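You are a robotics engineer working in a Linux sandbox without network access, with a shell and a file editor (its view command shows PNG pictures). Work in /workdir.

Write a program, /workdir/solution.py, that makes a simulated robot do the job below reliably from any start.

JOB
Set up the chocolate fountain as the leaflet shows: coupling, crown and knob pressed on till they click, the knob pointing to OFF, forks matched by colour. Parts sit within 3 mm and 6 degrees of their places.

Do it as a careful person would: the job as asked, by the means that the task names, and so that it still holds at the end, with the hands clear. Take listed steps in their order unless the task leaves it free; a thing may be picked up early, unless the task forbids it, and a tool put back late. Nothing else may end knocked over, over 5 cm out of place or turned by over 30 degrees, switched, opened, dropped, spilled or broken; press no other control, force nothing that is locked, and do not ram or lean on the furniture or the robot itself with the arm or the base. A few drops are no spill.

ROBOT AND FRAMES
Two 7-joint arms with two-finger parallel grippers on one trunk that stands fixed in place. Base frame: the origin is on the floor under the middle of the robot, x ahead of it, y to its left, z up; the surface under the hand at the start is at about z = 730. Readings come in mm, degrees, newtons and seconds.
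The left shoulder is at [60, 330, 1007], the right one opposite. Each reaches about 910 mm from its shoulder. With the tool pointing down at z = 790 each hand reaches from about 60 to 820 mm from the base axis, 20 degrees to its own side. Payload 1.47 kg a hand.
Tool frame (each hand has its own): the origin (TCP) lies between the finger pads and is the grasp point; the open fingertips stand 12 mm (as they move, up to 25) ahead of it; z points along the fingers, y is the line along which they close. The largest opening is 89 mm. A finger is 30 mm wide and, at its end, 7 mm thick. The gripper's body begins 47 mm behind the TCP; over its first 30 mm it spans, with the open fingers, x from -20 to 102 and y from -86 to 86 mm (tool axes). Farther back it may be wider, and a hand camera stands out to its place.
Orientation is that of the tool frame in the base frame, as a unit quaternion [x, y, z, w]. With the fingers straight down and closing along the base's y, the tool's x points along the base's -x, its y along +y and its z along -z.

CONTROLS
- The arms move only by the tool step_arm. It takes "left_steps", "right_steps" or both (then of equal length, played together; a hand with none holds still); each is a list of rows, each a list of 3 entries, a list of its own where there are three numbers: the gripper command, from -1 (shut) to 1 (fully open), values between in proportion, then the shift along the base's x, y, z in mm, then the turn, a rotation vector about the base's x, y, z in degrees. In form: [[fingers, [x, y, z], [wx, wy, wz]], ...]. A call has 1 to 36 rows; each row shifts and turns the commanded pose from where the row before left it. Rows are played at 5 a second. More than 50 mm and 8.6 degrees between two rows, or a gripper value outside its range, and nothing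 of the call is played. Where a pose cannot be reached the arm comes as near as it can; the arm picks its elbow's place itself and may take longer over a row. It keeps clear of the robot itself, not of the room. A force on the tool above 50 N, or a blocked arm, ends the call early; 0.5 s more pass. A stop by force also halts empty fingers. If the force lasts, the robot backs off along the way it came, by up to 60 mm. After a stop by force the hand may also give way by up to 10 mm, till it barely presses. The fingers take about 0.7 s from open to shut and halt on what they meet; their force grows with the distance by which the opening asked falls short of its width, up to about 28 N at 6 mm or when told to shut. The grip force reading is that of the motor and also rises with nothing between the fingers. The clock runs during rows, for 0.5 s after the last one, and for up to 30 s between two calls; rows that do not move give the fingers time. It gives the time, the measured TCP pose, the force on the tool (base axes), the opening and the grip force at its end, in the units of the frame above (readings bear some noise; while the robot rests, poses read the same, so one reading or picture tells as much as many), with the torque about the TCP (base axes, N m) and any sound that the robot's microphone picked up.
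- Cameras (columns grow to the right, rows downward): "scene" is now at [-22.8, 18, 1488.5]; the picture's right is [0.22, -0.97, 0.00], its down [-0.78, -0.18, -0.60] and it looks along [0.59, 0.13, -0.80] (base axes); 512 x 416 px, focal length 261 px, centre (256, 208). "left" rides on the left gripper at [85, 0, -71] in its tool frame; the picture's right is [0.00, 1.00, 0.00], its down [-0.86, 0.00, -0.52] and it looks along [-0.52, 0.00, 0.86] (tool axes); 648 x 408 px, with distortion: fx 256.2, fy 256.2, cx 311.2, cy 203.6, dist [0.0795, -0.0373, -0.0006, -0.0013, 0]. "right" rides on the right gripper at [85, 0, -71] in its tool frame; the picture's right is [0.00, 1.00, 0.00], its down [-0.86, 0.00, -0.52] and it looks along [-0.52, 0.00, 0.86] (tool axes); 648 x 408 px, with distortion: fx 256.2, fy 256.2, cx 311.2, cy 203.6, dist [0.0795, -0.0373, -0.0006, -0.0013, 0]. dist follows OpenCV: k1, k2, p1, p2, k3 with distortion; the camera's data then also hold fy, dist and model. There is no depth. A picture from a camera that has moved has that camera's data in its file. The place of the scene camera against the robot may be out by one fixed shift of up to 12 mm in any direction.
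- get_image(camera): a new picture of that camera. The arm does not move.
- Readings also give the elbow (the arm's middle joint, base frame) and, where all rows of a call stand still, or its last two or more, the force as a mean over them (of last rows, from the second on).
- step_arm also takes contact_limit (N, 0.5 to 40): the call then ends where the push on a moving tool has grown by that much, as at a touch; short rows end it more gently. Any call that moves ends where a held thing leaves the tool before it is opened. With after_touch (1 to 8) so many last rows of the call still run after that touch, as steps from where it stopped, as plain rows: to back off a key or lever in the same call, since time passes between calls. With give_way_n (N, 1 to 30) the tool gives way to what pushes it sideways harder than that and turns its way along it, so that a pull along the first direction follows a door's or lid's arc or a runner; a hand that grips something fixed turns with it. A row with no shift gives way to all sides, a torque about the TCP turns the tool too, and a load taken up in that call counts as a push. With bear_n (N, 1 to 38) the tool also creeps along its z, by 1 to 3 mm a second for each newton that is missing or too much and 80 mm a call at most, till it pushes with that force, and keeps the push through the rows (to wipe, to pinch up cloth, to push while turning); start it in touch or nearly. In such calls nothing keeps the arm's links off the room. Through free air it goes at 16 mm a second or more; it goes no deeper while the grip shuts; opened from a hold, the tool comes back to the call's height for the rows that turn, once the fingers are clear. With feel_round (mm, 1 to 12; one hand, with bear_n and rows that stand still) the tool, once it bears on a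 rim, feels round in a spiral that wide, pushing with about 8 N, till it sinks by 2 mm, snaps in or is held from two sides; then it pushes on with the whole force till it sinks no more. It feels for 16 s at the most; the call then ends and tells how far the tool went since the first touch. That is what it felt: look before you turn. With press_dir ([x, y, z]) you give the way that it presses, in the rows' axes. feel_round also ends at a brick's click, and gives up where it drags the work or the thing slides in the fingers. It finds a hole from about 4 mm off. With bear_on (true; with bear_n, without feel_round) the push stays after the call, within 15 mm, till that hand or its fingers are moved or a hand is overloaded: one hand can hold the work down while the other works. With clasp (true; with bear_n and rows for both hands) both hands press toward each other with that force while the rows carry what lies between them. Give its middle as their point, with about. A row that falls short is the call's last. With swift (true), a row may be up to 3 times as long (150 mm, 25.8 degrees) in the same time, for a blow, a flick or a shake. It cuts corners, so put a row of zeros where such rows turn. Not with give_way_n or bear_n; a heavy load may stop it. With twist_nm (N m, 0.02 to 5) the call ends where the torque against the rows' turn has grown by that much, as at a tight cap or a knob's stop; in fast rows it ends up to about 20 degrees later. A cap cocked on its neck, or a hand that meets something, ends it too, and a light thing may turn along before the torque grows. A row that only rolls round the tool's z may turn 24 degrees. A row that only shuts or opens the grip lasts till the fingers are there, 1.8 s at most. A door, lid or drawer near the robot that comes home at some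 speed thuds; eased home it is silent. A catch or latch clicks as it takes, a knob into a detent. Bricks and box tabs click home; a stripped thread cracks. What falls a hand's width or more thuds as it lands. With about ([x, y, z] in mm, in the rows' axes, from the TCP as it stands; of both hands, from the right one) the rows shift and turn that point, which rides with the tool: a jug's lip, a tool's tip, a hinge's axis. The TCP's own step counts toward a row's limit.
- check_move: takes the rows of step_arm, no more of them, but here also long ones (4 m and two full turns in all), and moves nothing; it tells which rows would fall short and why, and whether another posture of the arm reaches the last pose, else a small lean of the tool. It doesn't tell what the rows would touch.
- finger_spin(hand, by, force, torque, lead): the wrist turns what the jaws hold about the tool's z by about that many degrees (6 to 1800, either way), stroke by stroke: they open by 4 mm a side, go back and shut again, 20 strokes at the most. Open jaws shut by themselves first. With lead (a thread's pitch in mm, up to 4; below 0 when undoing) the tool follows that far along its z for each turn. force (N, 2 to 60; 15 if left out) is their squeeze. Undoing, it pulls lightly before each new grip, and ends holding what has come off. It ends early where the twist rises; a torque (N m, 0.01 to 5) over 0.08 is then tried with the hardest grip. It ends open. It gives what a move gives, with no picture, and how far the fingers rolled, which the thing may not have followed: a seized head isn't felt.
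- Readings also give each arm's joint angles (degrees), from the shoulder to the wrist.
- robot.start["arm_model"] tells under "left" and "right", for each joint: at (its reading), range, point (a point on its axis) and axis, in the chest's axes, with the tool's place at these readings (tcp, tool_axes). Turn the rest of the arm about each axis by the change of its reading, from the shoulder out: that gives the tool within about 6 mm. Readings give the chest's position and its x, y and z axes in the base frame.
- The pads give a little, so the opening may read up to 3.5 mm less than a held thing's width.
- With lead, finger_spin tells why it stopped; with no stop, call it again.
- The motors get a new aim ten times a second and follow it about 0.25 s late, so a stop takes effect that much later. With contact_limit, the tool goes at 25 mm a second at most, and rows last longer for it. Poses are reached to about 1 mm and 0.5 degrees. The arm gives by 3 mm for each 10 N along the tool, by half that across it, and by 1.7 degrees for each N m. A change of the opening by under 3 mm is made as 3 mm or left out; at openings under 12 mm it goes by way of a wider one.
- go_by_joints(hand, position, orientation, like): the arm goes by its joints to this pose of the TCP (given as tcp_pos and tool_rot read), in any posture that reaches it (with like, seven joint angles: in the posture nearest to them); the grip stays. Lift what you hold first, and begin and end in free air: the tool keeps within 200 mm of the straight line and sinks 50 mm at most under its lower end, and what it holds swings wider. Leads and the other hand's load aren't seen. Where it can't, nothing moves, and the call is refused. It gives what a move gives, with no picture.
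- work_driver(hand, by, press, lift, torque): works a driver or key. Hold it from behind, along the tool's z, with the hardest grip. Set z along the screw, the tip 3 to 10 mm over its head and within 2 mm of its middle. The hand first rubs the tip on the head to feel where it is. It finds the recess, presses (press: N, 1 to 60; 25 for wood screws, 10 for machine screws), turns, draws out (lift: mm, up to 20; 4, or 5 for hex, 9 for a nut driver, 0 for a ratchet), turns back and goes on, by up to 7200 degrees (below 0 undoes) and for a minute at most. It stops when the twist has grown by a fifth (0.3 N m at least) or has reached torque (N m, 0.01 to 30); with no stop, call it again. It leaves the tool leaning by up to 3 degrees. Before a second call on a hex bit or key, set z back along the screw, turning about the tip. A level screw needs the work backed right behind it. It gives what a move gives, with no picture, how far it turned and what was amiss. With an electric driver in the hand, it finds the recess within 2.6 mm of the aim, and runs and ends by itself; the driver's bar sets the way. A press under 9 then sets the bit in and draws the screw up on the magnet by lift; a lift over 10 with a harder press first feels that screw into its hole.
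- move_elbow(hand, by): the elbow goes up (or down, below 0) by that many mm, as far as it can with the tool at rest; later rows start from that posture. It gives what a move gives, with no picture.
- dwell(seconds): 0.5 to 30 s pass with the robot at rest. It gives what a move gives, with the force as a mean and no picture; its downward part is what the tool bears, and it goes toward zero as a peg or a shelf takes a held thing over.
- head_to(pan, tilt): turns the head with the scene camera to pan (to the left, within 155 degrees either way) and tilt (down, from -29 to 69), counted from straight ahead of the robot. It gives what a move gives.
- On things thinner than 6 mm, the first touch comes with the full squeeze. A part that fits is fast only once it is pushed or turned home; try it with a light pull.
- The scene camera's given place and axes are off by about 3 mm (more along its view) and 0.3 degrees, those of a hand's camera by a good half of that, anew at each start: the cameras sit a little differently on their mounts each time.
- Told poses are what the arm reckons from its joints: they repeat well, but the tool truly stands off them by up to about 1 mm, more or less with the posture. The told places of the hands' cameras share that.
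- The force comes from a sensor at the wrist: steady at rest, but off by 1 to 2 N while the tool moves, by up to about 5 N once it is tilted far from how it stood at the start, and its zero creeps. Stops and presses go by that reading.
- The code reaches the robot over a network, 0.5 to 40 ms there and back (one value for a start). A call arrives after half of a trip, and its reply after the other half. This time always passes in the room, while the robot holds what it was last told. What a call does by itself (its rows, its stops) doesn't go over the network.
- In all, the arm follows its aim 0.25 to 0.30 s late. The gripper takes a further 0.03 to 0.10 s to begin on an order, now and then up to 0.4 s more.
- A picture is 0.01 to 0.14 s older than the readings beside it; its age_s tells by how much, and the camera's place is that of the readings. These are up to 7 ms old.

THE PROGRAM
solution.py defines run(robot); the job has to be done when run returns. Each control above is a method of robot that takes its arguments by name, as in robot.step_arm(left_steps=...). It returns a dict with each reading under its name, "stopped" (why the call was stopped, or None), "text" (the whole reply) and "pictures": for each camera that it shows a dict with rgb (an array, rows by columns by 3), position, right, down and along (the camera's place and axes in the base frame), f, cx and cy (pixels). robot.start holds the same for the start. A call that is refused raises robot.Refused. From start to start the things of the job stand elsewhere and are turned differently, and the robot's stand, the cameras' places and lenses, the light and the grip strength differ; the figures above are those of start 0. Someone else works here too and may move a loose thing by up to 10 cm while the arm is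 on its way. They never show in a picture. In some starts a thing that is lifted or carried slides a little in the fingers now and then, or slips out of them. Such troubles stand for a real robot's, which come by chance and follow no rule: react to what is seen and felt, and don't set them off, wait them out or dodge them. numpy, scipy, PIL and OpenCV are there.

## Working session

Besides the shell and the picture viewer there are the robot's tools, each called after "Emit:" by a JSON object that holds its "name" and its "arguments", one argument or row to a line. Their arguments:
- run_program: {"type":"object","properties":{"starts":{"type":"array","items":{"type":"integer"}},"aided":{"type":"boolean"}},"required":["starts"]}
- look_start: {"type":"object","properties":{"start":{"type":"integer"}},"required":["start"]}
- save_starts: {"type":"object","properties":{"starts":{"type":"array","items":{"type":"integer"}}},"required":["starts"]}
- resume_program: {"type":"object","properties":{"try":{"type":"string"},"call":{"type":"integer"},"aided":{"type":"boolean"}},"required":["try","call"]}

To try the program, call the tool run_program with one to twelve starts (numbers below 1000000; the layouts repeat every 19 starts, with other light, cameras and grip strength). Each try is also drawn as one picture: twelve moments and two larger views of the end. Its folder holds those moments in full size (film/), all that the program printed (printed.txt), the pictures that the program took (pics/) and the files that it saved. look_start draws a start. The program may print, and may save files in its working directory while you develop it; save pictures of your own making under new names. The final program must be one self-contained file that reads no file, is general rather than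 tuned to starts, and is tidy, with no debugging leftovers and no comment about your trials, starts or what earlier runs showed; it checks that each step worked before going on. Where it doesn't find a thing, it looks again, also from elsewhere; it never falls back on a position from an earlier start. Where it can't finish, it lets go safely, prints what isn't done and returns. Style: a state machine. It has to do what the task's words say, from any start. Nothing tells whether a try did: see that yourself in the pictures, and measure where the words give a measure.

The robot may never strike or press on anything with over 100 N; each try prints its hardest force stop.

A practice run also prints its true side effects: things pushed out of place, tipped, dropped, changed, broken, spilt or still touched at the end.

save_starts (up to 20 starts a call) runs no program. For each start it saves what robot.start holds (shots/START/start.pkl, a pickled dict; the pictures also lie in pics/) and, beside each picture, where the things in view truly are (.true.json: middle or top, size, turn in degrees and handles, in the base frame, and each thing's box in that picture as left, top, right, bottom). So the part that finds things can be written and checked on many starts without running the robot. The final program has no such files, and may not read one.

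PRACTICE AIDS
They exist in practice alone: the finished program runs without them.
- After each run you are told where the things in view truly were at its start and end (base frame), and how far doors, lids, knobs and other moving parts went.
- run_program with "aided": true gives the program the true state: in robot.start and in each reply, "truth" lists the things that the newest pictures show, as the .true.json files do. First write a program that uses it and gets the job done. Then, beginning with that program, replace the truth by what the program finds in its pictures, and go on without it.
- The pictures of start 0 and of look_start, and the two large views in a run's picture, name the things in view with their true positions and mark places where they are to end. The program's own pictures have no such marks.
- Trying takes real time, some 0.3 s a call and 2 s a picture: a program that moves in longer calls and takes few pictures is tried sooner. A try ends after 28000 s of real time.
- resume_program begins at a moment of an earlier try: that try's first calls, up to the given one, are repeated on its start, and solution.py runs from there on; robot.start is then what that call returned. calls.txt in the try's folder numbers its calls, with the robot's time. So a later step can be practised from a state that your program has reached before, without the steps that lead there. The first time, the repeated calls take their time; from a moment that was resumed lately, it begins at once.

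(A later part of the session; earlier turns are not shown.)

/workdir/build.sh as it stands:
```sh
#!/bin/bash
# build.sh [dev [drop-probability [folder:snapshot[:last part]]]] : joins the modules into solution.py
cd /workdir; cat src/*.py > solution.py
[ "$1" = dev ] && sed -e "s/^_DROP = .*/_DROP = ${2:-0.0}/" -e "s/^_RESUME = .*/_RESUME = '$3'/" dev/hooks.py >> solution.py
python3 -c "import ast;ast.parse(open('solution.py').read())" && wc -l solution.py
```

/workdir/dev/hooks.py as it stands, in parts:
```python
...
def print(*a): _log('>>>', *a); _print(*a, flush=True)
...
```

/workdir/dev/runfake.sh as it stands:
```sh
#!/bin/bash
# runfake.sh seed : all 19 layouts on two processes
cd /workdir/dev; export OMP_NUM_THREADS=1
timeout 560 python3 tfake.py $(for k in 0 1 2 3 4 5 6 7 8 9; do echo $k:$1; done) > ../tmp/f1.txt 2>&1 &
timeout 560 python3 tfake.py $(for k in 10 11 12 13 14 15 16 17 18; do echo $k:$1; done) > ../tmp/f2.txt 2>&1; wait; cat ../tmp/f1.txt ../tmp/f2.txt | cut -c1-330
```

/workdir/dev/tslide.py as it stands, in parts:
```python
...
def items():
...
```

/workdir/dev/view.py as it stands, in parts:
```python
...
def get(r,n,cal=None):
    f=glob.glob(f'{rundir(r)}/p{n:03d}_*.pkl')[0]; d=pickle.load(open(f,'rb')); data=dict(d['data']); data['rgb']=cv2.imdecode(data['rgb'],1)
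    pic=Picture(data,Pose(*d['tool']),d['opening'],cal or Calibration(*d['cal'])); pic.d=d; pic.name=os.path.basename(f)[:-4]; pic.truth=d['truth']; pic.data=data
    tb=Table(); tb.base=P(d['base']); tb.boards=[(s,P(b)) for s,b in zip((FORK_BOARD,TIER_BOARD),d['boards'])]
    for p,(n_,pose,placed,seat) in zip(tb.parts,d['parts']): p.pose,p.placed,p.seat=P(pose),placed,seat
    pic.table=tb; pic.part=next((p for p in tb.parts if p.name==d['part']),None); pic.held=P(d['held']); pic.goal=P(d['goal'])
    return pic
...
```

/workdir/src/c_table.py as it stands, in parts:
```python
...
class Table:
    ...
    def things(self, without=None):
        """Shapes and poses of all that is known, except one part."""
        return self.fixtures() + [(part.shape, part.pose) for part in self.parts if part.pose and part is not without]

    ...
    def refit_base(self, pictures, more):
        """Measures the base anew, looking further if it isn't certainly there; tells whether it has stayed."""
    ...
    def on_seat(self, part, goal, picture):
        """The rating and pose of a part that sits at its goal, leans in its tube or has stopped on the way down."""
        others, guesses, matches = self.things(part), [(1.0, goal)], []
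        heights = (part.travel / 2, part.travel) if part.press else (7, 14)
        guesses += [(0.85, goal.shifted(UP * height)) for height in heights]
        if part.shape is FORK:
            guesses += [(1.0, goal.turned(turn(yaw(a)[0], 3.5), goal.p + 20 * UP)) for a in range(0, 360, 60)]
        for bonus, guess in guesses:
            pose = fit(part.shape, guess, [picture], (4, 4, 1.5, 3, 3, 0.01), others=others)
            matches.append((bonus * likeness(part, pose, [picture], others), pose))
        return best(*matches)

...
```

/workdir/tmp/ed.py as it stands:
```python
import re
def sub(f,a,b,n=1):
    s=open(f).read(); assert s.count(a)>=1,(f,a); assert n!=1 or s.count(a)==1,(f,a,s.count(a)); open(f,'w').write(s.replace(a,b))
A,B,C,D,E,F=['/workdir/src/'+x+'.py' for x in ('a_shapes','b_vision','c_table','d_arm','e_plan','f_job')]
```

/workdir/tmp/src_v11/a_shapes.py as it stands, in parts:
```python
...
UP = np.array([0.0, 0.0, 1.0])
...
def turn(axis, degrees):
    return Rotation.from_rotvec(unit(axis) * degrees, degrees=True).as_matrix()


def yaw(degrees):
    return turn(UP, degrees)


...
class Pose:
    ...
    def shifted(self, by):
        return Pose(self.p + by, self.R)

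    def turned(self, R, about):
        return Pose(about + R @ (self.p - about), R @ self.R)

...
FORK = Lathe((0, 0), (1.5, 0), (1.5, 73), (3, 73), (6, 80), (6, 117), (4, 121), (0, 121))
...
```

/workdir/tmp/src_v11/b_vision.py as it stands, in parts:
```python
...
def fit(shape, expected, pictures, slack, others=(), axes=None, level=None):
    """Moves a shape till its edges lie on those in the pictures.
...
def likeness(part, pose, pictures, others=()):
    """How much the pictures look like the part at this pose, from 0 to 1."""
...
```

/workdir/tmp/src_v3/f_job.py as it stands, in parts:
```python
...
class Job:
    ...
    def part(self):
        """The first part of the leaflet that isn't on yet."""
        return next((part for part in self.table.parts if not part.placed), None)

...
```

```bash
cd /workdir/dev; cat > t1.py <<'E'
from view import *
import collections
R=collections.defaultdict(list)
for f in sorted(glob.glob('/workdir/runs/02[456]_start*/p*_check.pkl')+glob.glob('/workdir/runs/016_start*/p*_check.pkl')):
    if not any(k in f for k in ('auger','tower','raspb','marsh','basin','large','middle','small','green','blue','yellow','redfor')): continue
    try: pic=get(os.path.dirname(f),int(os.path.basename(f)[1:4]))
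    except Exception as e: continue
    t=pic.table; part=pic.part
    if not pic.goal or 'start222' in f and part.name=='tower': continue
    t.refit_base([pic],[(part.shape,t.base@pic.goal)]); others=t.things(part); g0=t.base@pic.goal
    row=[]
    for h in (0,-4,-8,-14,7,14):
        pose=fit(part.shape,g0.shifted(UP*h),[pic],(4,4,1.5,3,3,.01),others=others)
        row.append((likeness(part,pose,[pic],others),(pose(part.shape.middle)-g0(part.shape.middle))[2]))
    R['fork' if 'fork' in part.name else part.name].append(row)
for k,v in R.items():
    v=np.array(v); print(k,len(v),'dz',np.percentile(v[:,0,1],[0,50,100]).round(1))
    for j,h in enumerate((-4,-8,-14,7,14)):
        print('    ',h,'ratio',np.percentile(v[:,j+1,0]/v[:,0,0],[0,25,50,75,100]).round(2).tolist(),'dz',np.percentile(v[:,j+1,1],[0,50,100]).round(1))
E
OMP_NUM_THREADS=1 timeout 550 python3 t1.py
```

```text
basin 22 dz [-0.   0.3  0.4]
     -4 ratio [0.95, 0.96, 0.96, 0.97, 0.98] dz [-1.1 -0.6 -0.4]
     -8 ratio [0.6, 0.65, 0.67, 0.68, 0.78] dz [-9.9 -5.6 -5.1]
     -14 ratio [0.65, 0.7, 0.72, 0.73, 0.76] dz [-14.3 -13.2 -12.5]
     7 ratio [0.67, 0.7, 0.77, 0.88, 0.92] dz [1.8 4.1 6.4]
     14 ratio [0.57, 0.62, 0.65, 0.67, 0.7] dz [12.  12.4 13.1]
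auger 22 dz [-0.1  0.4  0.8]
     -4 ratio [0.85, 0.89, 0.94, 0.96, 1.05] dz [-3.9 -3.2 -3.1]
     -8 ratio [0.71, 0.79, 0.83, 0.89, 1.04] dz [-7.6 -7.2 -7.1]
     -14 ratio [0.61, 0.67, 0.71, 0.75, 0.94] dz [-14.  -13.5 -13.1]
     7 ratio [0.93, 0.98, 1.01, 1.02, 1.09] dz [6.2 6.7 7. ]
     14 ratio [0.63, 0.69, 0.71, 0.76, 0.83] dz [13.2 14.1 14.3]
tower 21 dz [-0.7 -0.2  0.3]
     -4 ratio [0.81, 0.88, 0.95, 0.99, 1.07] dz [-3.7 -3.5 -2.9]
     -8 ratio [0.66, 0.83, 0.85, 0.91, 0.98] dz [-7.8 -6.8 -6.5]
     -14 ratio [0.62, 0.68, 0.73, 0.81, 0.92] dz [-14.3 -13.7 -13.5]
     7 ratio [0.79, 0.82, 0.83, 0.86, 0.99] dz [5.4 6.1 6.9]
     14 ratio [0.68, 0.73, 0.76, 0.81, 0.92] dz [13.2 13.8 14.2]
large tier 21 dz [0.2 0.9 1.4]
     -4 ratio [0.84, 0.93, 0.94, 0.96, 1.01] dz [-1.3 -0.6 -0. ]
     -8 ratio [0.67, 0.74, 0.77, 0.79, 0.85] dz [-8.3 -5.6 -2.8]
     -14 ratio [0.61, 0.65, 0.7, 0.74, 0.8] dz [-14.3 -13.  -12.2]
     7 ratio [0.83, 0.89, 0.91, 0.92, 0.94] dz [2.5 3.2 5.2]
     14 ratio [0.54, 0.59, 0.62, 0.64, 0.66] dz [12.9 13.5 14.4]
middle tier 21 dz [-0.2  0.1  0.8]
     -4 ratio [0.8, 0.91, 0.96, 0.97, 1.0] dz [-3.1 -1.4 -0.5]
     -8 ratio [0.72, 0.76, 0.82, 0.83, 0.97] dz [-7.3 -6.1 -2.6]
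     -14 ratio [0.53, 0.64, 0.68, 0.73, 0.8] dz [-15.5 -13.3 -11.5]
     7 ratio [0.73, 0.79, 0.85, 0.87, 0.96] dz [1.7 3.  6.3]
     14 ratio [0.59, 0.65, 0.66, 0.7, 0.73] dz [12.2 13.3 14.9]
small tier 21 dz [-2.6 -0.4  0.6]
     -4 ratio [0.91, 0.96, 0.97, 1.05, 1.23] dz [-5.3 -2.8 -1.5]
     -8 ratio [0.8, 0.95, 1.01, 1.02, 1.2] dz [-7.8 -7.1 -3.8]
     -14 ratio [0.67, 0.75, 0.79, 0.87, 1.16] dz [-15.1 -13.6 -12.1]
     7 ratio [0.73, 0.81, 0.87, 0.89, 0.96] dz [3.2 4.  7.5]
     14 ratio [0.62, 0.69, 0.73, 0.77, 0.85] dz [12.3 14.1 15.5]
raspberries 21 dz [-0.7 -0.1  0.6]
     -4 ratio [0.78, 0.96, 0.98, 0.98, 1.0] dz [-2.7 -1.6 -1. ]
     -8 ratio [0.64, 0.73, 0.77, 0.83, 0.92] dz [-8.  -6.8 -2.8]
     -14 ratio [0.5, 0.6, 0.65, 0.7, 0.74] dz [-13.8 -12.4 -10.9]
     7 ratio [0.57, 0.66, 0.89, 0.91, 0.94] dz [2.5 3.1 7.9]
     14 ratio [0.41, 0.54, 0.58, 0.62, 0.64] dz [12.4 13.6 14.9]
marshmallows 20 dz [-0.5 -0.   0.6]
     -4 ratio [0.95, 0.97, 0.97, 0.97, 0.99] dz [-1.8 -1.2 -0.8]
     -8 ratio [0.57, 0.7, 0.73, 0.78, 0.9] dz [-8.  -7.3 -2.2]
     -14 ratio [0.43, 0.58, 0.64, 0.66, 0.7] dz [-13.5 -12.3 -11.5]
     7 ratio [0.71, 0.9, 0.91, 0.92, 0.94] dz [2.3 2.7 6.7]
     14 ratio [0.42, 0.49, 0.58, 0.63, 0.71] dz [10.7 13.7 14.5]
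fork 84 dz [-0.2  0.2  0.6]
     -4 ratio [0.28, 0.92, 0.94, 0.99, 2.13] dz [-4.2 -3.8 -3.2]
     -8 ratio [0.51, 0.83, 0.91, 1.0, 3.13] dz [-8.1 -7.9 -6.9]
     -14 ratio [0.58, 0.76, 0.85, 0.96, 2.03] dz [-14.2 -13.9 -13.4]
     7 ratio [0.24, 0.94, 1.04, 1.1, 2.33] dz [6.7 7.  7.3]
     14 ratio [0.21, 0.57, 0.98, 1.11, 2.11] dz [13.6 13.8 14.3]
```

```bash
cd /workdir/tmp; python3 - <<'E'
from ed import *
sub(C,'''        heights = (part.travel / 2, part.travel) if part.press else (7, 14)
        guesses += [(0.85, goal.shifted(UP * height)) for height in heights]
        if part.shape is FORK:
            guesses += [(1.0, goal.turned(turn(yaw(a)[0], 3.5), goal.p + 20 * UP)) for a in range(0, 360, 60)]
''','''        if part.shape is FORK:
            guesses += [(1.0, goal.turned(turn(yaw(a)[0], 3.5), goal.p + 20 * UP)) for a in range(0, 360, 60)]
        else:
            guesses += [(0.85, goal.shifted(UP * min(part.travel, 14) * share)) for share in (0.5, 1)]
''')
E
cd ..; ./build.sh; dev/runfake.sh 0
```

```text
2279 solution.py
0 0 689s sw19 short0 gap18@large tier real21 cou:r9 OK
1 0 637s sw10 short0 gap13@coupling real29 cou:l10 OK
2 0 653s sw16 short2 gap13@coupling real19 cou:l9 OK
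3 0 666s sw15 short1 gap18@large tier real20 cou:l10 OK
4 0 738s sw17 short0 gap11@coupling real33 cou:l25* cou:r12 OK
5 0 669s sw16 short1 gap18@large tier real19 cou:r10 OK
6 0 666s sw17 short0 gap13@coupling real20 cou:l9 OK
7 0 649s sw11 short1 gap18@large tier real22 cou:l15 OK
8 0 704s sw18 short0 gap14@raspberries real36 cou:r10 <blue fork: the left arm can't take it all the way> OK
9 0 707s sw15 short0 gap18@large tier real35 cou:l9 yel:l0PARK OK
10 0 690s sw18 short1 gap12@coupling real20 cou:l13 OK
11 0 704s sw21 short0 gap18@large tier real19 cou:r10 OK
12 0 633s sw8 short0 gap17@tower real20 cou:l12 OK
13 0 685s sw17 short1 gap18@large tier real20 cou:r10 OK
14 0 683s sw14 short2 gap14@tower real27 cou:r9 tow:r13* OK
15 0 689s sw20 short0 gap13@coupling real23 cou:l9 OK
16 0 771s sw23 short0 gap11@coupling real28 cou:l26* cou:r12 OK
17 0 751s sw22 short3 gap11@coupling real29 cou:r21* cou:r16 OK
18 0 717s sw16 short3 gap17@middle tier real33 cou:r14 OK
```

```bash
cd /workdir; cat src/d_arm.py; grep -n "def in_fingers" -B22 -A40 src/b_vision.py
```

```text
# ---------------------------------------------------------------- the arms

OPEN = 89.0
STILL = (np.zeros(3), np.zeros(3))
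CAMERA_DOWN = 31.0               # the lean at which the hand camera looks straight down


class StepFailed(Exception):
    """A step didn't go as planned."""


class OutOfReach(StepFailed):
    """The arm has no way to where it should go."""


class BaseMoved(StepFailed):
    """The base isn't where it was last seen."""


def tool_axes(azimuth, lean):
    """Fingers down with the camera toward the azimuth, then leaning that way."""
    return yaw(azimuth) @ pitch(-lean) @ np.diag([1.0, -1.0, -1.0])


def looking_at(place, azimuth, lean, distance, offset=(0, 0)):
    """The tool's pose for a picture of a place from this distance, with the camera moved ahead and aside."""
    R = tool_axes(azimuth, lean)
    return Pose(place + R @ (pitch(-CAMERA_DOWN) @ [*offset, -distance] - CAMERA), R)


def balls(*groups):
    """Rows of x, y, z and radius, mirrored across the tool's y."""
    half = np.vstack([np.c_[centres, np.full(len(centres), radius)] for centres, radius in groups])
    return np.unique(np.vstack([half, half * [1, -1, 1, 1]]) + 0.0, axis=0)


def finger_balls(opening):
    gap, tip = opening / 2, fingertip(opening)
    return balls((corners([-11.5, -4, 4, 11.5], [gap + 3.6], tip - np.array([3.6, 11, 21, 33])), 3.6),
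                 (corners([-4, 4], [gap + 7.5], tip - np.array([12, 24, 36])), 5.5),
                 (corners([-8, 8], [gap + 10], [tip - 48]), 9),
                 (corners([0], [0.8 * gap + 30], [tip - 62]), 12), (corners([0], [0.6 * gap + 48], [tip - 77]), 12))


BODY = balls((corners([-10, 10], [0, 19, 38], [-58]), 12), (corners([-9, 9], [0, 32], [-80]), 21),
             (corners([-8, 8], [25], [-110]), 28), (corners([0], [10], [-145, -185]), 45),
             (corners([0], [0], [-245]), 65), (corners([-42], [6], [-92, -113]), 17),
             (np.array([[92, 0, -82]]), 21), (np.array([[70, 0, -98], [52, 0, -110]]), 11))


def part_balls(part):
    """Balls along a part's axis that wrap it, or rings of small ones if it is wide."""
    shape = part.shape
    if shape.radius > 30:
        rims = shape.rims[0]
        return np.c_[rims, np.full(len(rims), 2.0)][::5]
    levels = np.linspace(-part.sag, shape.height, int(shape.height / 10) + 2)
    ring = np.array([yaw(a)[0] for a in range(0, 360, 45)]) * shape.radius
    return np.array([[*point[:2], level, 2.0] for level in levels for point in ring])


def loaded_balls(part, held, opening):
    """The balls of the fingers and of the part that they hold, in the tool's frame."""
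    carried = part_balls(part)
    return np.vstack([finger_balls(opening), np.c_[held(carried[:, :3]), carried[:, 3]]])


def placed_balls(poses, rows):
    centres = np.array([pose(rows[:, :3]) for pose in poses])
    return centres, np.broadcast_to(rows[:, 3], centres.shape[:2])


def clearance(centres, radii, things, floor=TABLE):
    """For each row of balls, the least gap to the floor and the things, up to 30 mm."""
    gaps = np.minimum(centres[..., 2] - radii - floor, 30)
    low, high = centres.min((0, 1)), centres.max((0, 1))
    for shape, pose in things:
        middle = pose(shape.middle)
        if np.linalg.norm(np.clip(middle, low, high) - middle) > shape.reach + radii.max() + 30:
            continue
        near = np.linalg.norm(centres - middle, axis=-1) < shape.reach + radii + 30
        if near.any():
            gaps[near] = np.minimum(gaps[near], shape.distance(pose.local(centres[near])) - radii[near])
    return gaps.min(-1)


def free_to_open(pose, way, things):
    """The first pose along a way from this one in which the fingers have room at any opening."""
    poses = [pose.shifted(way * by) for by in range(0, 200, 8)]
    fingers = np.vstack([finger_balls(opening) for opening in (0, 30, 60, OPEN)])
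    return poses[np.argmax(clearance(*placed_balls(poses, fingers), things) > 10)]


def between(start, end, shares):
    rotation = Rotation.from_matrix(end.R @ start.R.T).as_rotvec()
    turns = Rotation.from_rotvec(np.outer(shares, rotation)).as_matrix()
    return [Pose(start.p + share * (end.p - start.p), R @ start.R) for share, R in zip(shares, turns)]


def steps_along(waypoints):
    """Poses at most 25 mm and 6 degrees apart on the straight ways between waypoints."""
    poses = [waypoints[0]]
    for start, end in zip(waypoints, waypoints[1:]):
        count = int(max(np.linalg.norm(end.p - start.p) / 25, degrees_apart(start, end) / 6)) + 1
        poses += between(start, end, np.arange(1, count + 1) / count)
    return poses


def degrees_apart(a, b):
    return np.degrees(np.arccos(np.clip((np.trace(a.R.T @ b.R) - 1) / 2, -1, 1)))


def rows_between(start, end, shares):
    spin = Rotation.from_matrix(end.R @ start.R.T).as_rotvec(degrees=True)
    return [((end.p - start.p) * share, spin * share) for share in shares]


class Chain:
    """The joints of an arm, which follow the tool by the least change. Methods take a stack of postures."""

    def __init__(self, model, chest, tool):
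        self.at, self.limits, self.tool = np.array(model["at"]), np.array(model["range"]), tool
        self.points, self.axes = chest(model["point"]), unit(model["axis"]) @ chest.R.T

    def forward(self, postures):
        """The joints' points and axes, and the tool's place and axes."""
        spins = (postures - self.at)[..., None] * self.axes
        turns = Rotation.from_rotvec(spins.reshape(-1, 3), degrees=True).as_matrix().reshape(-1, 7, 3, 3)
        R, shift, points, axes = np.tile(np.eye(3), (len(postures), 1, 1)), 0.0, [], []
        for k in range(7):
            points.append(R @ self.points[k] + shift)
            axes.append(R @ self.axes[k])
            R = R @ turns[:, k]
            shift = points[k] - R @ self.points[k]
        return np.stack(points, 1), np.stack(axes, 1), R @ self.tool.p + shift, R @ self.tool.R

    def change(self, postures, pose):
        """The least change of the joints that takes the tool toward a pose."""
        points, axes, p, R = self.forward(postures)
        gain = np.concatenate([np.cross(axes, p[:, None] - points) / 1000, axes], -1)
        miss = np.hstack([(pose.p - p) / 1000, Rotation.from_matrix(pose.R @ R.transpose(0, 2, 1)).as_rotvec()])
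        pull = np.linalg.solve(gain.transpose(0, 2, 1) @ gain + 2e-5 * np.eye(6), miss[..., None])
        return np.clip(np.degrees(gain @ pull)[..., 0], -40, 40)

    def postures_at(self, pose):
        """A spread of the postures that put the tool at a pose."""
        postures = np.random.default_rng(0).uniform(*(0.8 * self.limits.T), (400, 7))
        for _ in range(40):
            change = self.change(postures, pose)
            postures = (postures + change + 170) % 360 - 170
        margins = np.abs(postures[..., None] - self.limits).min((1, 2))
        margins *= (np.abs(change).max(1) < 0.1) & (np.clip(postures, *self.limits.T) == postures).all(1)
        return postures[peaks(margins, postures, 18, 60)]

    def effort(self, postures, waypoints, things):
        """For each posture, a cost of following the waypoints from it; infinite where that can't be done."""
        track = [postures]
        for pose in steps_along(waypoints):
            track.append(track[-1] + self.change(track[-1], pose))
        track = np.array(track)
        speed = np.abs(np.diff(track, axis=0)).max((0, 2))
        margin = np.minimum(track - self.limits[:, 0], self.limits[:, 1] - track).min((0, 2))
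        joints = self.forward(track.reshape(-1, 7))[0]
        elbow, wrist = joints[:, 3], joints[:, 5]
        forearm = elbow[:, None] + np.linspace(0, 1, 5)[:, None] * (wrist - elbow)[:, None]
        room = clearance(forearm, np.full(forearm.shape[:2], 60.0), things).reshape(len(track), -1).min(0)
        height = (elbow[:, 2] - self.points[0, 2]).reshape(len(track), -1).min(0)
        inward = np.hypot(elbow[:, 0], elbow[:, 1]).reshape(len(track), -1).min(0)
        cost = (4 * ramp(margin, 30, 4) ** 2 + 10 * ramp(speed, 12, 35) + 4 * ramp(room, 30, 5)
                + 2 * ramp(height, 120, -60) + 4 * ramp(inward, 240, 140))
        return np.where((margin > 4) & (speed < 35) & (room > 5), cost, np.inf)


class Arm:
    """One arm with its hand and camera."""

    LONGEST, WRIST_BACK, WRIST_ASIDE = 649.0, 247.0, 76.0
    SWING_HEIGHT = 980.0

    def __init__(self, robot, side):
        self.robot, self.side, self.reply = robot, side, robot.start
        chest = Pose(robot.start["chest position"], np.array(robot.start["chest axes"]).T)
        self.chain = Chain(robot.start["arm_model"][side], chest, self.pose)
        self.shoulder = self.chain.points[0]
        self.home = looking_at(np.array([520, 1.45 * self.shoulder[1], TABLE]), 0, CAMERA_DOWN, 430)
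        self.home_postures = self.chain.postures_at(self.home)
        self.other_arm = np.array([self.shoulder, self.wrists([self.home])[0][0], self.home.p]) * [1, -1, 1]
        self.calibration, self.asked = Calibration(), OPEN
        self.clicked = self.crashed = False
        self.shunned = []        # poses that it has failed to reach

    def reading(self, name):
        return np.array(self.reply[f"{self.side}_{name}"], float)

    @property
    def pose(self):
        return Pose(self.reading("tcp_pos"), Rotation.from_quat(self.reading("tool_rot")).as_matrix())

    @property
    def posture(self):
        return self.reading("joint angles")

    @property
    def opening(self):
        return float(self.reading("opening"))

    def heard(self, sound):
        return bool(re.search(f"^heard.*({sound})", self.reply["text"], re.MULTILINE))

    def wrists(self, poses):
        """For each pose of the tool, where the wrist is and how far the last joint is from its middle."""
        toward = np.array([pose.local(self.shoulder) for pose in poses])
        aside = self.WRIST_ASIDE * unit(toward * [1, 1, 0]) - self.WRIST_BACK * UP
        return np.array([pose(w) for pose, w in zip(poses, aside)]), np.degrees(np.arctan2(toward[:, 1], -toward[:, 0]))

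    def strain(self, poses):
        """For each pose, a cost that grows toward the limits of the arm and is infinite past them."""
        wrists, roll = self.wrists(poses)
        spare = self.LONGEST - np.linalg.norm(wrists - self.shoulder, axis=1)
        bend = np.array([angle_between(w - self.shoulder, pose.axis) for pose, w in zip(poses, wrists)])
        hands = np.array([wrists, [pose.p for pose in poses]])
        apart = np.linalg.norm(hands[:, :, None] - self.other_arm, axis=-1).min((0, 2))
        cost = (roll / 100) ** 4 + 3 * (ramp(spare, 70, 10) ** 2 + ramp(spare, 360, 430) + ramp(bend, 110, 135)
                                        + ramp(apart, 300, 230))
        for shunned in self.shunned:
            cost += [4 * (np.linalg.norm(pose.p - shunned.p) < 100 and degrees_apart(pose, shunned) < 25)
                     for pose in poses]
        in_reach = (spare > 10) & (spare < 430) & (np.abs(roll) < 150) & (bend < 135) & (apart > 230)
        return np.where(in_reach, cost, np.inf)

    def effort(self, waypoints, things):
        """What it costs the joints, as they stand, to follow these waypoints."""
        return self.chain.effort(self.posture[None], waypoints, things)[0]

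    def body_balls(self, poses):
        """The balls of the hand's body and of the forearm."""
        centres, radii = placed_balls(poses, BODY)
        wrists = self.wrists(poses)[0]
        forearm = wrists[:, None] + unit(self.shoulder - wrists)[:, None] * np.array([0, 80, 160])[:, None]
        return np.hstack([centres, forearm]), np.hstack([radii, np.full(forearm.shape[:2], 60.0)])

    def room(self, poses, things, extra):
        """For each pose, the least gap between the things and the arm with some more balls on the tool."""
        return np.minimum(clearance(*self.body_balls(poses), things), clearance(*placed_balls(poses, extra), things))

    def roomiest(self, poses, costs, things, extra, gap):
        """The cost and the pose of the cheapest of these poses that is in reach and clear of the things."""
        costs = costs + self.strain(poses) + np.where(self.room(poses, things, extra) > gap, 0, np.inf)
        return costs.min(), poses[costs.argmin()]

    def viewpoint(self, place, distance, offset, things):
        """The cost and the pose of the best view of a place from above, some way off it."""
        options = corners([0, -30, 30, -60, 60], [CAMERA_DOWN, 15, 0, 45], [0, 30, 60, 100, 150])
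        bearing = heading(place - self.shoulder)
        poses = [looking_at(place, bearing + by, lean, distance + more, offset) for by, lean, more in options]
        costs = np.abs(options - [0, CAMERA_DOWN, 0]) @ [1 / 60, 1 / 30, 1 / 40]
        return self.roomiest(poses, costs, things, finger_balls(OPEN), 20)

    def steps(self, rows):
        fingers = self.asked / (OPEN / 2) - 1
        return {f"{self.side}_steps": [[fingers, [*map(float, shift)], [*map(float, spin)]] for shift, spin in rows]}

    def play(self, rows, **options):
        """Plays shifts and turns of the tool; tells whether all of them were played."""
        for first in range(0, len(rows), 36):
            self.reply = self.robot.step_arm(**self.steps(rows[first:first + 36]), **options)
            self.clicked |= self.heard("snap|click")
            self.crashed |= self.heard("crash")
            if self.reply["stopped"]:
                return False
        return True

    def grip(self, opening):
        self.asked = opening
        self.play([STILL] * 2)

    def try_move(self, goal, pace=48.0):
        """Goes straight to a pose, easing in and out; tells whether it came to rest there."""
        start = self.pose
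        count = int(1.45 * max(np.linalg.norm(goal.p - start.p) / pace, degrees_apart(start, goal) / 8.2)) + 1
        shares = 1 - 0.4 * np.cos(2 * np.pi * (np.arange(count) + 0.5) / count)
        if not self.play([*rows_between(start, goal, shares / shares.sum()), STILL]):
            raise StepFailed(self.reply["stopped"])
        return np.linalg.norm(self.pose.p - goal.p) < 6 and degrees_apart(self.pose, goal) < 3

    def move(self, goal, pace=48.0):
        if not self.try_move(goal, pace):
            raise StepFailed(f"the {self.side} arm fell short of its pose")

    def rise(self, height, pace=48.0):
        if self.pose.p[2] < height - 2:
            self.try_move(self.pose.shifted(UP * (height - self.pose.p[2])), pace)

    def feel(self, goal, force, pace):
        """Goes slowly toward a pose till the push grows by the force; tells whether it got there."""
        start, self.clicked = self.pose, False
        count = int(max(np.linalg.norm(goal.p - start.p) / pace, degrees_apart(start, goal) / 2)) + 1
        played = self.play(rows_between(start, goal, [1 / count] * count), contact_limit=force)
        given = self.pose.p - goal.p
        if played and np.linalg.norm(given) > 2:
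            self.play([(given / 2, np.zeros(3))] * 2)
        return played and np.linalg.norm(given) <= 2

    def swing_home(self, then, things):
        """Goes home by the joints, through free air, into a posture that suits the waypoints after it."""
        way, orientation = [self.home, *then], Rotation.from_matrix(self.home.R).as_quat().tolist()
        costs = self.chain.effort(self.home_postures, way, things)
        order = np.argsort(costs + np.abs(self.home_postures - self.posture).max(1) / 150)
        for k in order[:min(np.isfinite(costs).sum(), 8)]:
            with suppress(self.robot.Refused):
                self.reply = self.robot.go_by_joints(hand=self.side, position=self.home.p.tolist(),
                                                     orientation=orientation, like=self.home_postures[k].tolist())
                if self.effort(way, things) < costs[k] + 2:
                    return

    def level_path(self, start, end):
        """The middle pose and the poses of a path on which the last joint turns the way that it can."""
        options = []
        for about in (0, 180):
            middle = between(start, end, [0.5])[0]
            middle = middle.turned(yaw(about), middle.p)
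            path = between(start, middle, np.linspace(0, 1, 12)) + between(middle, end, np.linspace(0, 1, 12))
            options.append((np.abs(self.wrists(path)[1]).max() + about / 18, [middle] if about else [], path))
        return min(options, key=lambda option: option[0])[1:]

    def route(self, start, goal, things, extra):
        """Waypoints from one pose to another that pass over the things as low as is safe."""
        near = np.linalg.norm((start.p - goal.p)[:2]) < 80
        gap = np.clip(self.room([start, goal], things, extra).min() - 2, 5, 20) if near else 20
        for height in min(start.p[2], goal.p[2]) + np.arange(0, 450, 15):
            first, last = (pose.shifted(UP * max(height - pose.p[2], 0)) for pose in (start, goal))
            vias, path = self.level_path(first, last)
            if self.room(path, things, extra).min() >= gap:
                break
        return [start, first, *vias, last, goal]

    def from_home(self, waypoints, things, extra):
        """The way from home along these waypoints, and what it costs in the best posture."""
        way = [*self.route(self.home, waypoints[0], things, extra), *waypoints[1:]]
        return way, self.chain.effort(self.home_postures, way, things).min()

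    def follow(self, waypoints, pace=48.0):
        """Goes along waypoints as far as it can; tells whether it reached the last."""
        return all(self.try_move(end, pace) for start, end in zip(waypoints, waypoints[1:])
                   if np.linalg.norm(end.p - start.p) > 0.01 or degrees_apart(start, end) > 0.01)

    def confirm(self, waypoints):
        """Asks the robot whether the arm, as it stands, can go along these waypoints."""
        rows = [rows_between(start, end, [1])[0] for start, end in zip([self.pose, *waypoints], waypoints)]
        if "fall short" in self.robot.check_move(**self.steps(rows))["text"]:
            self.shunned += [waypoints[0], waypoints[-1]]
            raise OutOfReach(f"the {self.side} arm can't take it all the way")

    def go_home(self, things, extra, then):
        """Goes home and there takes a posture that suits the waypoints after it."""
        if np.isinf(self.effort(self.route(self.pose, self.home, things, extra), things)):
            self.rise(self.home.p[2])
        if not self.follow(self.route(self.pose, self.home, things, extra)):
            self.rise(self.home.p[2])
        if self.pose.p[2] > self.SWING_HEIGHT:
            self.swing_home(then, things)

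    def travel(self, goal, things, extra, then, loaded):
        """Goes to a pose in a posture that also suits the waypoints after it; an empty hand may go by way of home."""
        route = self.route(self.pose, goal, things, extra)
        cost = self.effort([*route, *then], things)
        if cost > 2 and not loaded:
            anew, least = self.from_home([goal, *then], things, extra)
            if least + 2 < cost:
                self.go_home(things, extra, anew)
                route = self.route(self.pose, goal, things, extra)
                cost = self.effort([*route, *then], things)
        if not np.isfinite(cost) or not self.follow(route, 32 if loaded else 48):
            self.shunned += [goal, *then[-1:]]
            raise OutOfReach(f"the {self.side} arm can't get there")

    def shot(self):
        return self.robot.get_image(camera=self.side)["pictures"][self.side], self.pose, self.opening

    def look(self):
        return Picture(*self.shot(), self.calibration)


313-    weights = np.maximum(red - 0.4 * red.max(), 0)
314-    middle = weights @ top[:, :2] / weights.sum()
315-    spread = top[:, :2] - middle
316-    along = np.linalg.eigh(spread.T * weights @ spread)[1][:, 1]
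317-    return pose @ Pose(R=yaw(heading(along * np.sign(along @ middle))))
318-
319-
320-def along_handle(part, pose, pictures, others):
321-    """A fork's pose, slid along its axis till its handle lies where the pictures show its colour."""
322-    slides = np.arange(-35, 36)
323-    points = pose(np.outer(np.arange(HANDLE[0] + slides[0], HANDLE[1] + slides[-1]), UP))
324-    shares = np.array([picture.share(part.colour, picture.project(points)) for picture in pictures])
325-    seen = np.array([picture.shows(points, others) for picture in pictures])
326-    votes = (seen * (shares - shares.max(initial=0) / 3)).sum(0) * np.ones(len(points))
327-    return pose.shifted(pose.axis * slides[np.convolve(votes, np.ones(np.ptp(HANDLE)), "valid").argmax()])
328-
329-
330-def longest_slide(shape, pose, tool, opening):
331-    """How far a held shape can slide down before it leaves the fingers."""
332-    return pose(shape.rims[0])[:, 2].max() - tool(corners([-11, 11], [0], [fingertip(opening)]))[:, 2].min()
333-
334-
335:def in_fingers(shape, pose, picture):
336-    """The pose of a held shape; it is taken to have slid down only if that fits clearly better."""
337-    axes = yaw(heading(picture.tool.R[:, 1]) - 90)
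338-    fits = [(1.17, fit(shape, pose, [picture], GRIPPED, axes=axes))]
339-    for by in np.arange(0, max(longest_slide(shape, pose, picture.tool, picture.opening), 9), 4):
340-        fits.append((1 - min(by, 12) / 150, fit(shape, pose.shifted(-UP * by), [picture], SLID, axes=axes)))
341-    return best(*((bonus * edge_support(shape, found, [picture]), found) for bonus, found in fits))[1]
342-
343-
344-def likeness(part, pose, pictures, others=()):
345-    """How much the pictures look like the part at this pose, from 0 to 1."""
346-    rating = edge_support(part.shape, pose, pictures, others)
347-    rating *= np.sqrt(colour_support(part.shape, pose, part.colour, pictures, others))
348-    if part.shape is CUP and (fruit_share(pose, pictures) > 0.3) != (part.name == "raspberries"):
349-        rating *= 0.3
350-    if part.name == "knob" and not along_mark(part.shape, pose, pictures):
351-        rating *= 0.5 if showing_top(pose, pictures) else 0.85
352-    return rating * (0.85 if pose.tilt > OVERTURNED else 1)
353-
354-
355-# ---------------------------------------------------------------- searching
356-
357-GRID = 4.0
358-
359-
360-def sweep(shape, R, places, picture):
361-    """For each place, the share of the shape's edges that the picture shows if it stands there."""
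362-    ratings = np.zeros(len(places))
363-    cells = np.round(places[:, :2] / max(80, shape.reach)) @ [1000, 1]
364-    for cell in np.unique(cells):
365-        members = np.flatnonzero(cells == cell)
366-        pose = Pose(places[members].mean(0), R)
367-        points, _, normals, weights = picture.outline(shape, pose)
368-        every = max(len(points) // 80, 1)
369-        points, normals, weights = points[::every], normals[::every], weights[::every]
370-        pixels = picture.project(points + (places[members] - pose.p)[:, None])
371-        found = picture.edge_layers[(*picture.cells(pixels), picture.bins(normals))]
372-        ratings[members] = found @ weights / (weights.sum() + 8) / 255
373-    return ratings
374-
375-
```

```bash
cd /workdir; ./build.sh dev; grep -n "^_DROP\|^_JOG\|^_RESUME" solution.py
```

```text
2445 solution.py
2393:_DROP = 0.0
2394:_RESUME = ''
2411:_JOG = 0.0
```

Emit:
{"name": "run_program", "arguments": {
  "starts": [222,35,232,237,242],
  "aided": true
}}

```text
start 222: the program ran to its end; ended at 982 s after 542 calls; force stops 0; side effects: none; picture: runs/027_start222/film.png
truly, at the start (base frame, mm): fountain base middle [571.0, 73.0, 766.0], turned -93.0 degrees; fountain basin middle [612.0, 340.0, 759.0], turned -90.0 degrees; fountain auger middle [600.0, -340.0, 796.0], turned -90.0 degrees; fountain tower middle [652.0, -436.0, 793.0], turned -119.0 degrees; large tier middle [685.0, -190.0, 753.0], turned -90.0 degrees; middle tier middle [552.0, -180.0, 753.0], turned -90.0 degrees; small tier middle [517.0, -425.0, 743.0], turned 145.0 degrees; cup of raspberries middle [646.0, 487.0, 761.0], turned 43.0 degrees; cup of marshmallows middle [415.0, 434.0, 751.0], turned -47.0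 degrees; fondue fork middle [729.0, 342.0, 801.0], turned -90.0 degrees; fondue fork middle [729.0, 454.0, 801.0], turned -90.0 degrees; fondue fork middle [729.0, 286.0, 801.0], turned -90.0 degrees; fondue fork middle [729.0, 398.0, 801.0], turned -90.0 degrees; drive coupling middle [459.0, -168.0, 750.0], turned -91.0 degrees; fountain crown middle [512.0, -309.0, 749.0], turned 0.0 degrees; control knob middle [429.0, -212.0, 739.0], turned -68.0 degrees
truly, at the end (base frame, mm): fountain base middle [571.0, 73.0, 766.0], turned -93.0 degrees; fountain basin middle [593.0, 72.0, 809.0], turned -93.0 degrees; fountain auger middle [593.0, 72.0, 860.0], turned -93.0 degrees; fountain tower middle [592.0, 72.0, 857.0], turned -72.0 degrees; large tier middle [593.0, 72.0, 840.0], turned -93.0 degrees; middle tier middle [592.0, 72.0, 868.0], turned -94.0 degrees; small tier middle [592.0, 72.0, 896.0], turned 142.0 degrees; cup of raspberries middle [538.0, 188.0, 760.0], turned 40.0 degrees; cup of marshmallows middle [525.0, -38.0, 760.0], turned 9.0 degrees; fondue fork middle [611.0, 200.0, 811.0], turned -93.0 degrees; fondue fork middle [646.0, 165.0, 810.0], turned -109.0 degrees; fondue fork middle [637.0, -29.0, 810.0], turned -93.0 degrees; fondue fork middle [599.0, -59.0, 810.0], turned -94.0 degrees; fountain crown middle [592.0, 72.0, 921.0], turned -3.0 degrees; control knob middle [500.0, 77.0, 759.0], turned -93.0 degrees; basin board middle [600.0, 370.0, 755.0], turned -90.0 degrees
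tower: stopped in row 7 (right hand): the held thing left the tool; the commanded pose is now the measured one
tower: the right arm can't get there
The fountain is set up.
END robot 982s real 1865s calls 542 pics 130

start 35: the program ran to its end; ended at 865 s after 488 calls; force stops 0; side effects: none; picture: runs/027_start35/film.png
truly, at the start (base frame, mm): fountain base middle [497.0, 160.0, 766.0], turned -95.0 degrees; fountain basin middle [462.0, 440.0, 759.0], turned -90.0 degrees; fountain auger middle [450.0, -240.0, 796.0], turned -90.0 degrees; fountain tower middle [535.0, -307.0, 793.0], turned -37.0 degrees; large tier middle [535.0, -90.0, 753.0], turned -90.0 degrees; middle tier middle [402.0, -80.0, 753.0], turned -90.0 degrees; small tier middle [354.0, -292.0, 750.0], turned 34.0 degrees; cup of raspberries middle [365.0, 622.0, 751.0], turned 22.0 degrees; cup of marshmallows middle [285.0, 434.0, 759.0], turned -117.0 degrees; fondue fork middle [579.0, 442.0, 801.0], turned -90.0 degrees; fondue fork middle [579.0, 554.0, 801.0], turned -90.0 degrees; fondue fork middle [579.0, 386.0, 801.0], turned -90.0 degrees; fondue fork middle [579.0, 498.0, 801.0], turned -90.0 degrees; drive coupling middle [277.0, -34.0, 740.0], turned -133.0 degrees; fountain crown middle [438.0, -165.0, 749.0], turned -90.0 degrees; control knob middle [328.0, -125.0, 749.0], turned -90.0 degrees
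truly, at the end (base frame, mm): fountain base middle [497.0, 160.0, 766.0], turned -95.0 degrees; fountain basin middle [519.0, 159.0, 809.0], turned -95.0 degrees; fountain auger middle [519.0, 159.0, 860.0], turned -80.0 degrees; fountain tower middle [520.0, 159.0, 857.0], turned -42.0 degrees; large tier middle [520.0, 159.0, 840.0], turned -95.0 degrees; middle tier middle [521.0, 159.0, 868.0], turned -95.0 degrees; small tier middle [520.0, 159.0, 896.0], turned 59.0 degrees; cup of raspberries middle [467.0, 276.0, 760.0], turned -28.0 degrees; cup of marshmallows middle [448.0, 50.0, 760.0], turned 175.0 degrees; fondue fork middle [544.0, 286.0, 811.0], turned -97.0 degrees; fondue fork middle [579.0, 249.0, 810.0], turned -125.0 degrees; fondue fork middle [560.0, 58.0, 810.0], turned -96.0 degrees; fondue fork middle [523.0, 27.0, 810.0], turned -95.0 degrees; fountain crown middle [520.0, 159.0, 921.0], turned -95.0 degrees; control knob middle [427.0, 166.0, 759.0], turned -95.0 degrees; basin board middle [450.0, 470.0, 755.0], turned -90.0 degrees
The fountain is set up.
END robot 865s real 1700s calls 488 pics 113

start 232: the program ran to its end; ended at 867 s after 452 calls; force stops 0; side effects: none; picture: runs/027_start232/film.png
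truly, at the start (base frame, mm): fountain base middle [462.0, 158.0, 766.0], turned -87.0 degrees; fountain basin middle [512.0, 440.0, 759.0], turned -90.0 degrees; fountain auger middle [500.0, -240.0, 796.0], turned -90.0 degrees; fountain tower middle [422.0, -309.0, 793.0], turned -17.0 degrees; large tier middle [585.0, -90.0, 753.0], turned -90.0 degrees; middle tier middle [452.0, -80.0, 753.0], turned -90.0 degrees; small tier middle [392.0, -218.0, 753.0], turned -177.0 degrees; cup of raspberries middle [527.0, 636.0, 751.0], turned -106.0 degrees; cup of marshmallows middle [333.0, 541.0, 759.0], turned -51.0 degrees; fondue fork middle [629.0, 442.0, 801.0], turned -90.0 degrees; fondue fork middle [629.0, 554.0, 801.0], turned -90.0 degrees; fondue fork middle [629.0, 386.0, 801.0], turned -90.0 degrees; fondue fork middle [629.0, 498.0, 801.0], turned -90.0 degrees; drive coupling middle [323.0, -38.0, 740.0], turned -81.0 degrees; fountain crown middle [488.0, -165.0, 749.0], turned -90.0 degrees; control knob middle [337.0, -133.0, 745.0], turned 60.0 degrees
truly, at the end (base frame, mm): fountain base middle [462.0, 158.0, 766.0], turned -87.0 degrees; fountain basin middle [485.0, 160.0, 809.0], turned -102.0 degrees; fountain auger middle [484.0, 160.0, 860.0], turned -87.0 degrees; fountain tower middle [485.0, 159.0, 857.0], turned -13.0 degrees; large tier middle [485.0, 159.0, 840.0], turned -87.0 degrees; middle tier middle [485.0, 159.0, 868.0], turned -86.0 degrees; small tier middle [486.0, 158.0, 896.0], turned -174.0 degrees; cup of raspberries middle [416.0, 269.0, 760.0], turned 153.0 degrees; cup of marshmallows middle [429.0, 43.0, 760.0], turned -151.0 degrees; fondue fork middle [491.0, 291.0, 810.0], turned -87.0 degrees; fondue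 fork middle [528.0, 258.0, 810.0], turned -102.0 degrees; fondue fork middle [542.0, 66.0, 811.0], turned -87.0 degrees; fondue fork middle [504.0, 28.0, 811.0], turned -86.0 degrees; fountain crown middle [485.0, 159.0, 921.0], turned -87.0 degrees; control knob middle [392.0, 154.0, 759.0], turned -88.0 degrees; basin board middle [500.0, 470.0, 755.0], turned -90.0 degrees
The fountain is set up.
END robot 867s real 1678s calls 452 pics 109

start 237: the program ran to its end; ended at 842 s after 456 calls; force stops 0; side effects: none; picture: runs/027_start237/film.png
truly, at the start (base frame, mm): fountain base middle [634.0, 168.0, 766.0], turned -97.0 degrees; fountain basin middle [612.0, 440.0, 759.0], turned -90.0 degrees; fountain auger middle [600.0, -240.0, 796.0], turned -90.0 degrees; fountain tower middle [636.0, -327.0, 793.0], turned 180.0 degrees; large tier middle [685.0, -90.0, 753.0], turned -90.0 degrees; middle tier middle [552.0, -80.0, 753.0], turned -90.0 degrees; small tier middle [431.0, -271.0, 749.0], turned 58.0 degrees; cup of raspberries middle [794.0, 549.0, 751.0], turned 33.0 degrees; cup of marshmallows middle [423.0, 451.0, 757.0], turned -133.0 degrees; fondue fork middle [729.0, 442.0, 801.0], turned -90.0 degrees; fondue fork middle [729.0, 554.0, 801.0], turned -90.0 degrees; fondue fork middle [729.0, 386.0, 801.0], turned -90.0 degrees; fondue fork middle [729.0, 498.0, 801.0], turned -90.0 degrees; drive coupling middle [422.0, 23.0, 740.0], turned -141.0 degrees; fountain crown middle [588.0, -165.0, 749.0], turned -90.0 degrees; control knob middle [461.0, -97.0, 749.0], turned 4.0 degrees
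truly, at the end (base frame, mm): fountain base middle [634.0, 168.0, 766.0], turned -97.0 degrees; fountain basin middle [657.0, 165.0, 809.0], turned -97.0 degrees; fountain auger middle [656.0, 166.0, 860.0], turned -97.0 degrees; fountain tower middle [657.0, 165.0, 857.0], turned -172.0 degrees; large tier middle [656.0, 166.0, 840.0], turned -82.0 degrees; middle tier middle [657.0, 165.0, 868.0], turned -82.0 degrees; small tier middle [656.0, 166.0, 896.0], turned 51.0 degrees; cup of raspberries middle [608.0, 286.0, 760.0], turned -64.0 degrees; cup of marshmallows middle [582.0, 59.0, 760.0], turned -65.0 degrees; fondue fork middle [684.0, 291.0, 811.0], turned -97.0 degrees; fondue fork middle [715.0, 256.0, 811.0], turned -111.0 degrees; fondue fork middle [696.0, 65.0, 810.0], turned -100.0 degrees; fondue fork middle [655.0, 35.0, 811.0], turned -99.0 degrees; fountain crown middle [657.0, 165.0, 921.0], turned -96.0 degrees; control knob middle [564.0, 176.0, 759.0], turned -97.0 degrees; basin board middle [600.0, 471.0, 755.0], turned -90.0 degrees
green fork: the fingers met something
The fountain is set up.
END robot 842s real 1608s calls 456 pics 107

start 242: the program ran to its end; ended at 917 s after 498 calls; force stops 1, the hardest at 50 N; side effects: none; picture: runs/027_start242/film.png
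truly, at the start (base frame, mm): fountain base middle [642.0, 208.0, 766.0], turned -87.0 degrees; fountain basin middle [611.0, 500.0, 759.0], turned -90.0 degrees; fountain auger middle [600.0, -190.0, 796.0], turned -90.0 degrees; fountain tower middle [820.0, -322.0, 753.0], turned 33.0 degrees; large tier middle [685.0, -40.0, 753.0], turned -90.0 degrees; middle tier middle [552.0, -30.0, 753.0], turned -90.0 degrees; small tier middle [618.0, -270.0, 743.0], turned 90.0 degrees; cup of raspberries middle [598.0, 633.0, 761.0], turned 139.0 degrees; cup of marshmallows middle [453.0, 447.0, 761.0], turned -134.0 degrees; fondue fork middle [729.0, 503.0, 801.0], turned -90.0 degrees; fondue fork middle [728.0, 615.0, 801.0], turned -90.0 degrees; fondue fork middle [729.0, 447.0, 801.0], turned -90.0 degrees; fondue fork middle [728.0, 559.0, 801.0], turned -90.0 degrees; drive coupling middle [460.0, -12.0, 750.0], turned 105.0 degrees; fountain crown middle [624.0, -137.0, 749.0], turned 173.0 degrees; control knob middle [423.0, -64.0, 739.0], turned 180.0 degrees
truly, at the end (base frame, mm): fountain base middle [642.0, 208.0, 766.0], turned -87.0 degrees; fountain basin middle [664.0, 209.0, 809.0], turned -87.0 degrees; fountain auger middle [664.0, 209.0, 860.0], turned -87.0 degrees; fountain tower middle [664.0, 209.0, 857.0], turned 45.0 degrees; large tier middle [665.0, 209.0, 840.0], turned -88.0 degrees; middle tier middle [664.0, 209.0, 868.0], turned -87.0 degrees; small tier middle [665.0, 209.0, 896.0], turned 108.0 degrees; cup of raspberries middle [597.0, 319.0, 760.0], turned 127.0 degrees; cup of marshmallows middle [609.0, 91.0, 760.0], turned -134.0 degrees; fondue fork middle [671.0, 340.0, 810.0], turned -87.0 degrees; fondue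 fork middle [711.0, 306.0, 810.0], turned -119.0 degrees; fondue fork middle [722.0, 116.0, 810.0], turned -87.0 degrees; fondue fork middle [684.0, 79.0, 810.0], turned -86.0 degrees; fountain crown middle [664.0, 209.0, 921.0], turned 176.0 degrees; control knob middle [572.0, 204.0, 759.0], turned -87.0 degrees; basin board middle [599.0, 531.0, 755.0], turned -89.0 degrees
The fountain is set up.
END robot 917s real 1782s calls 498 pics 112
```

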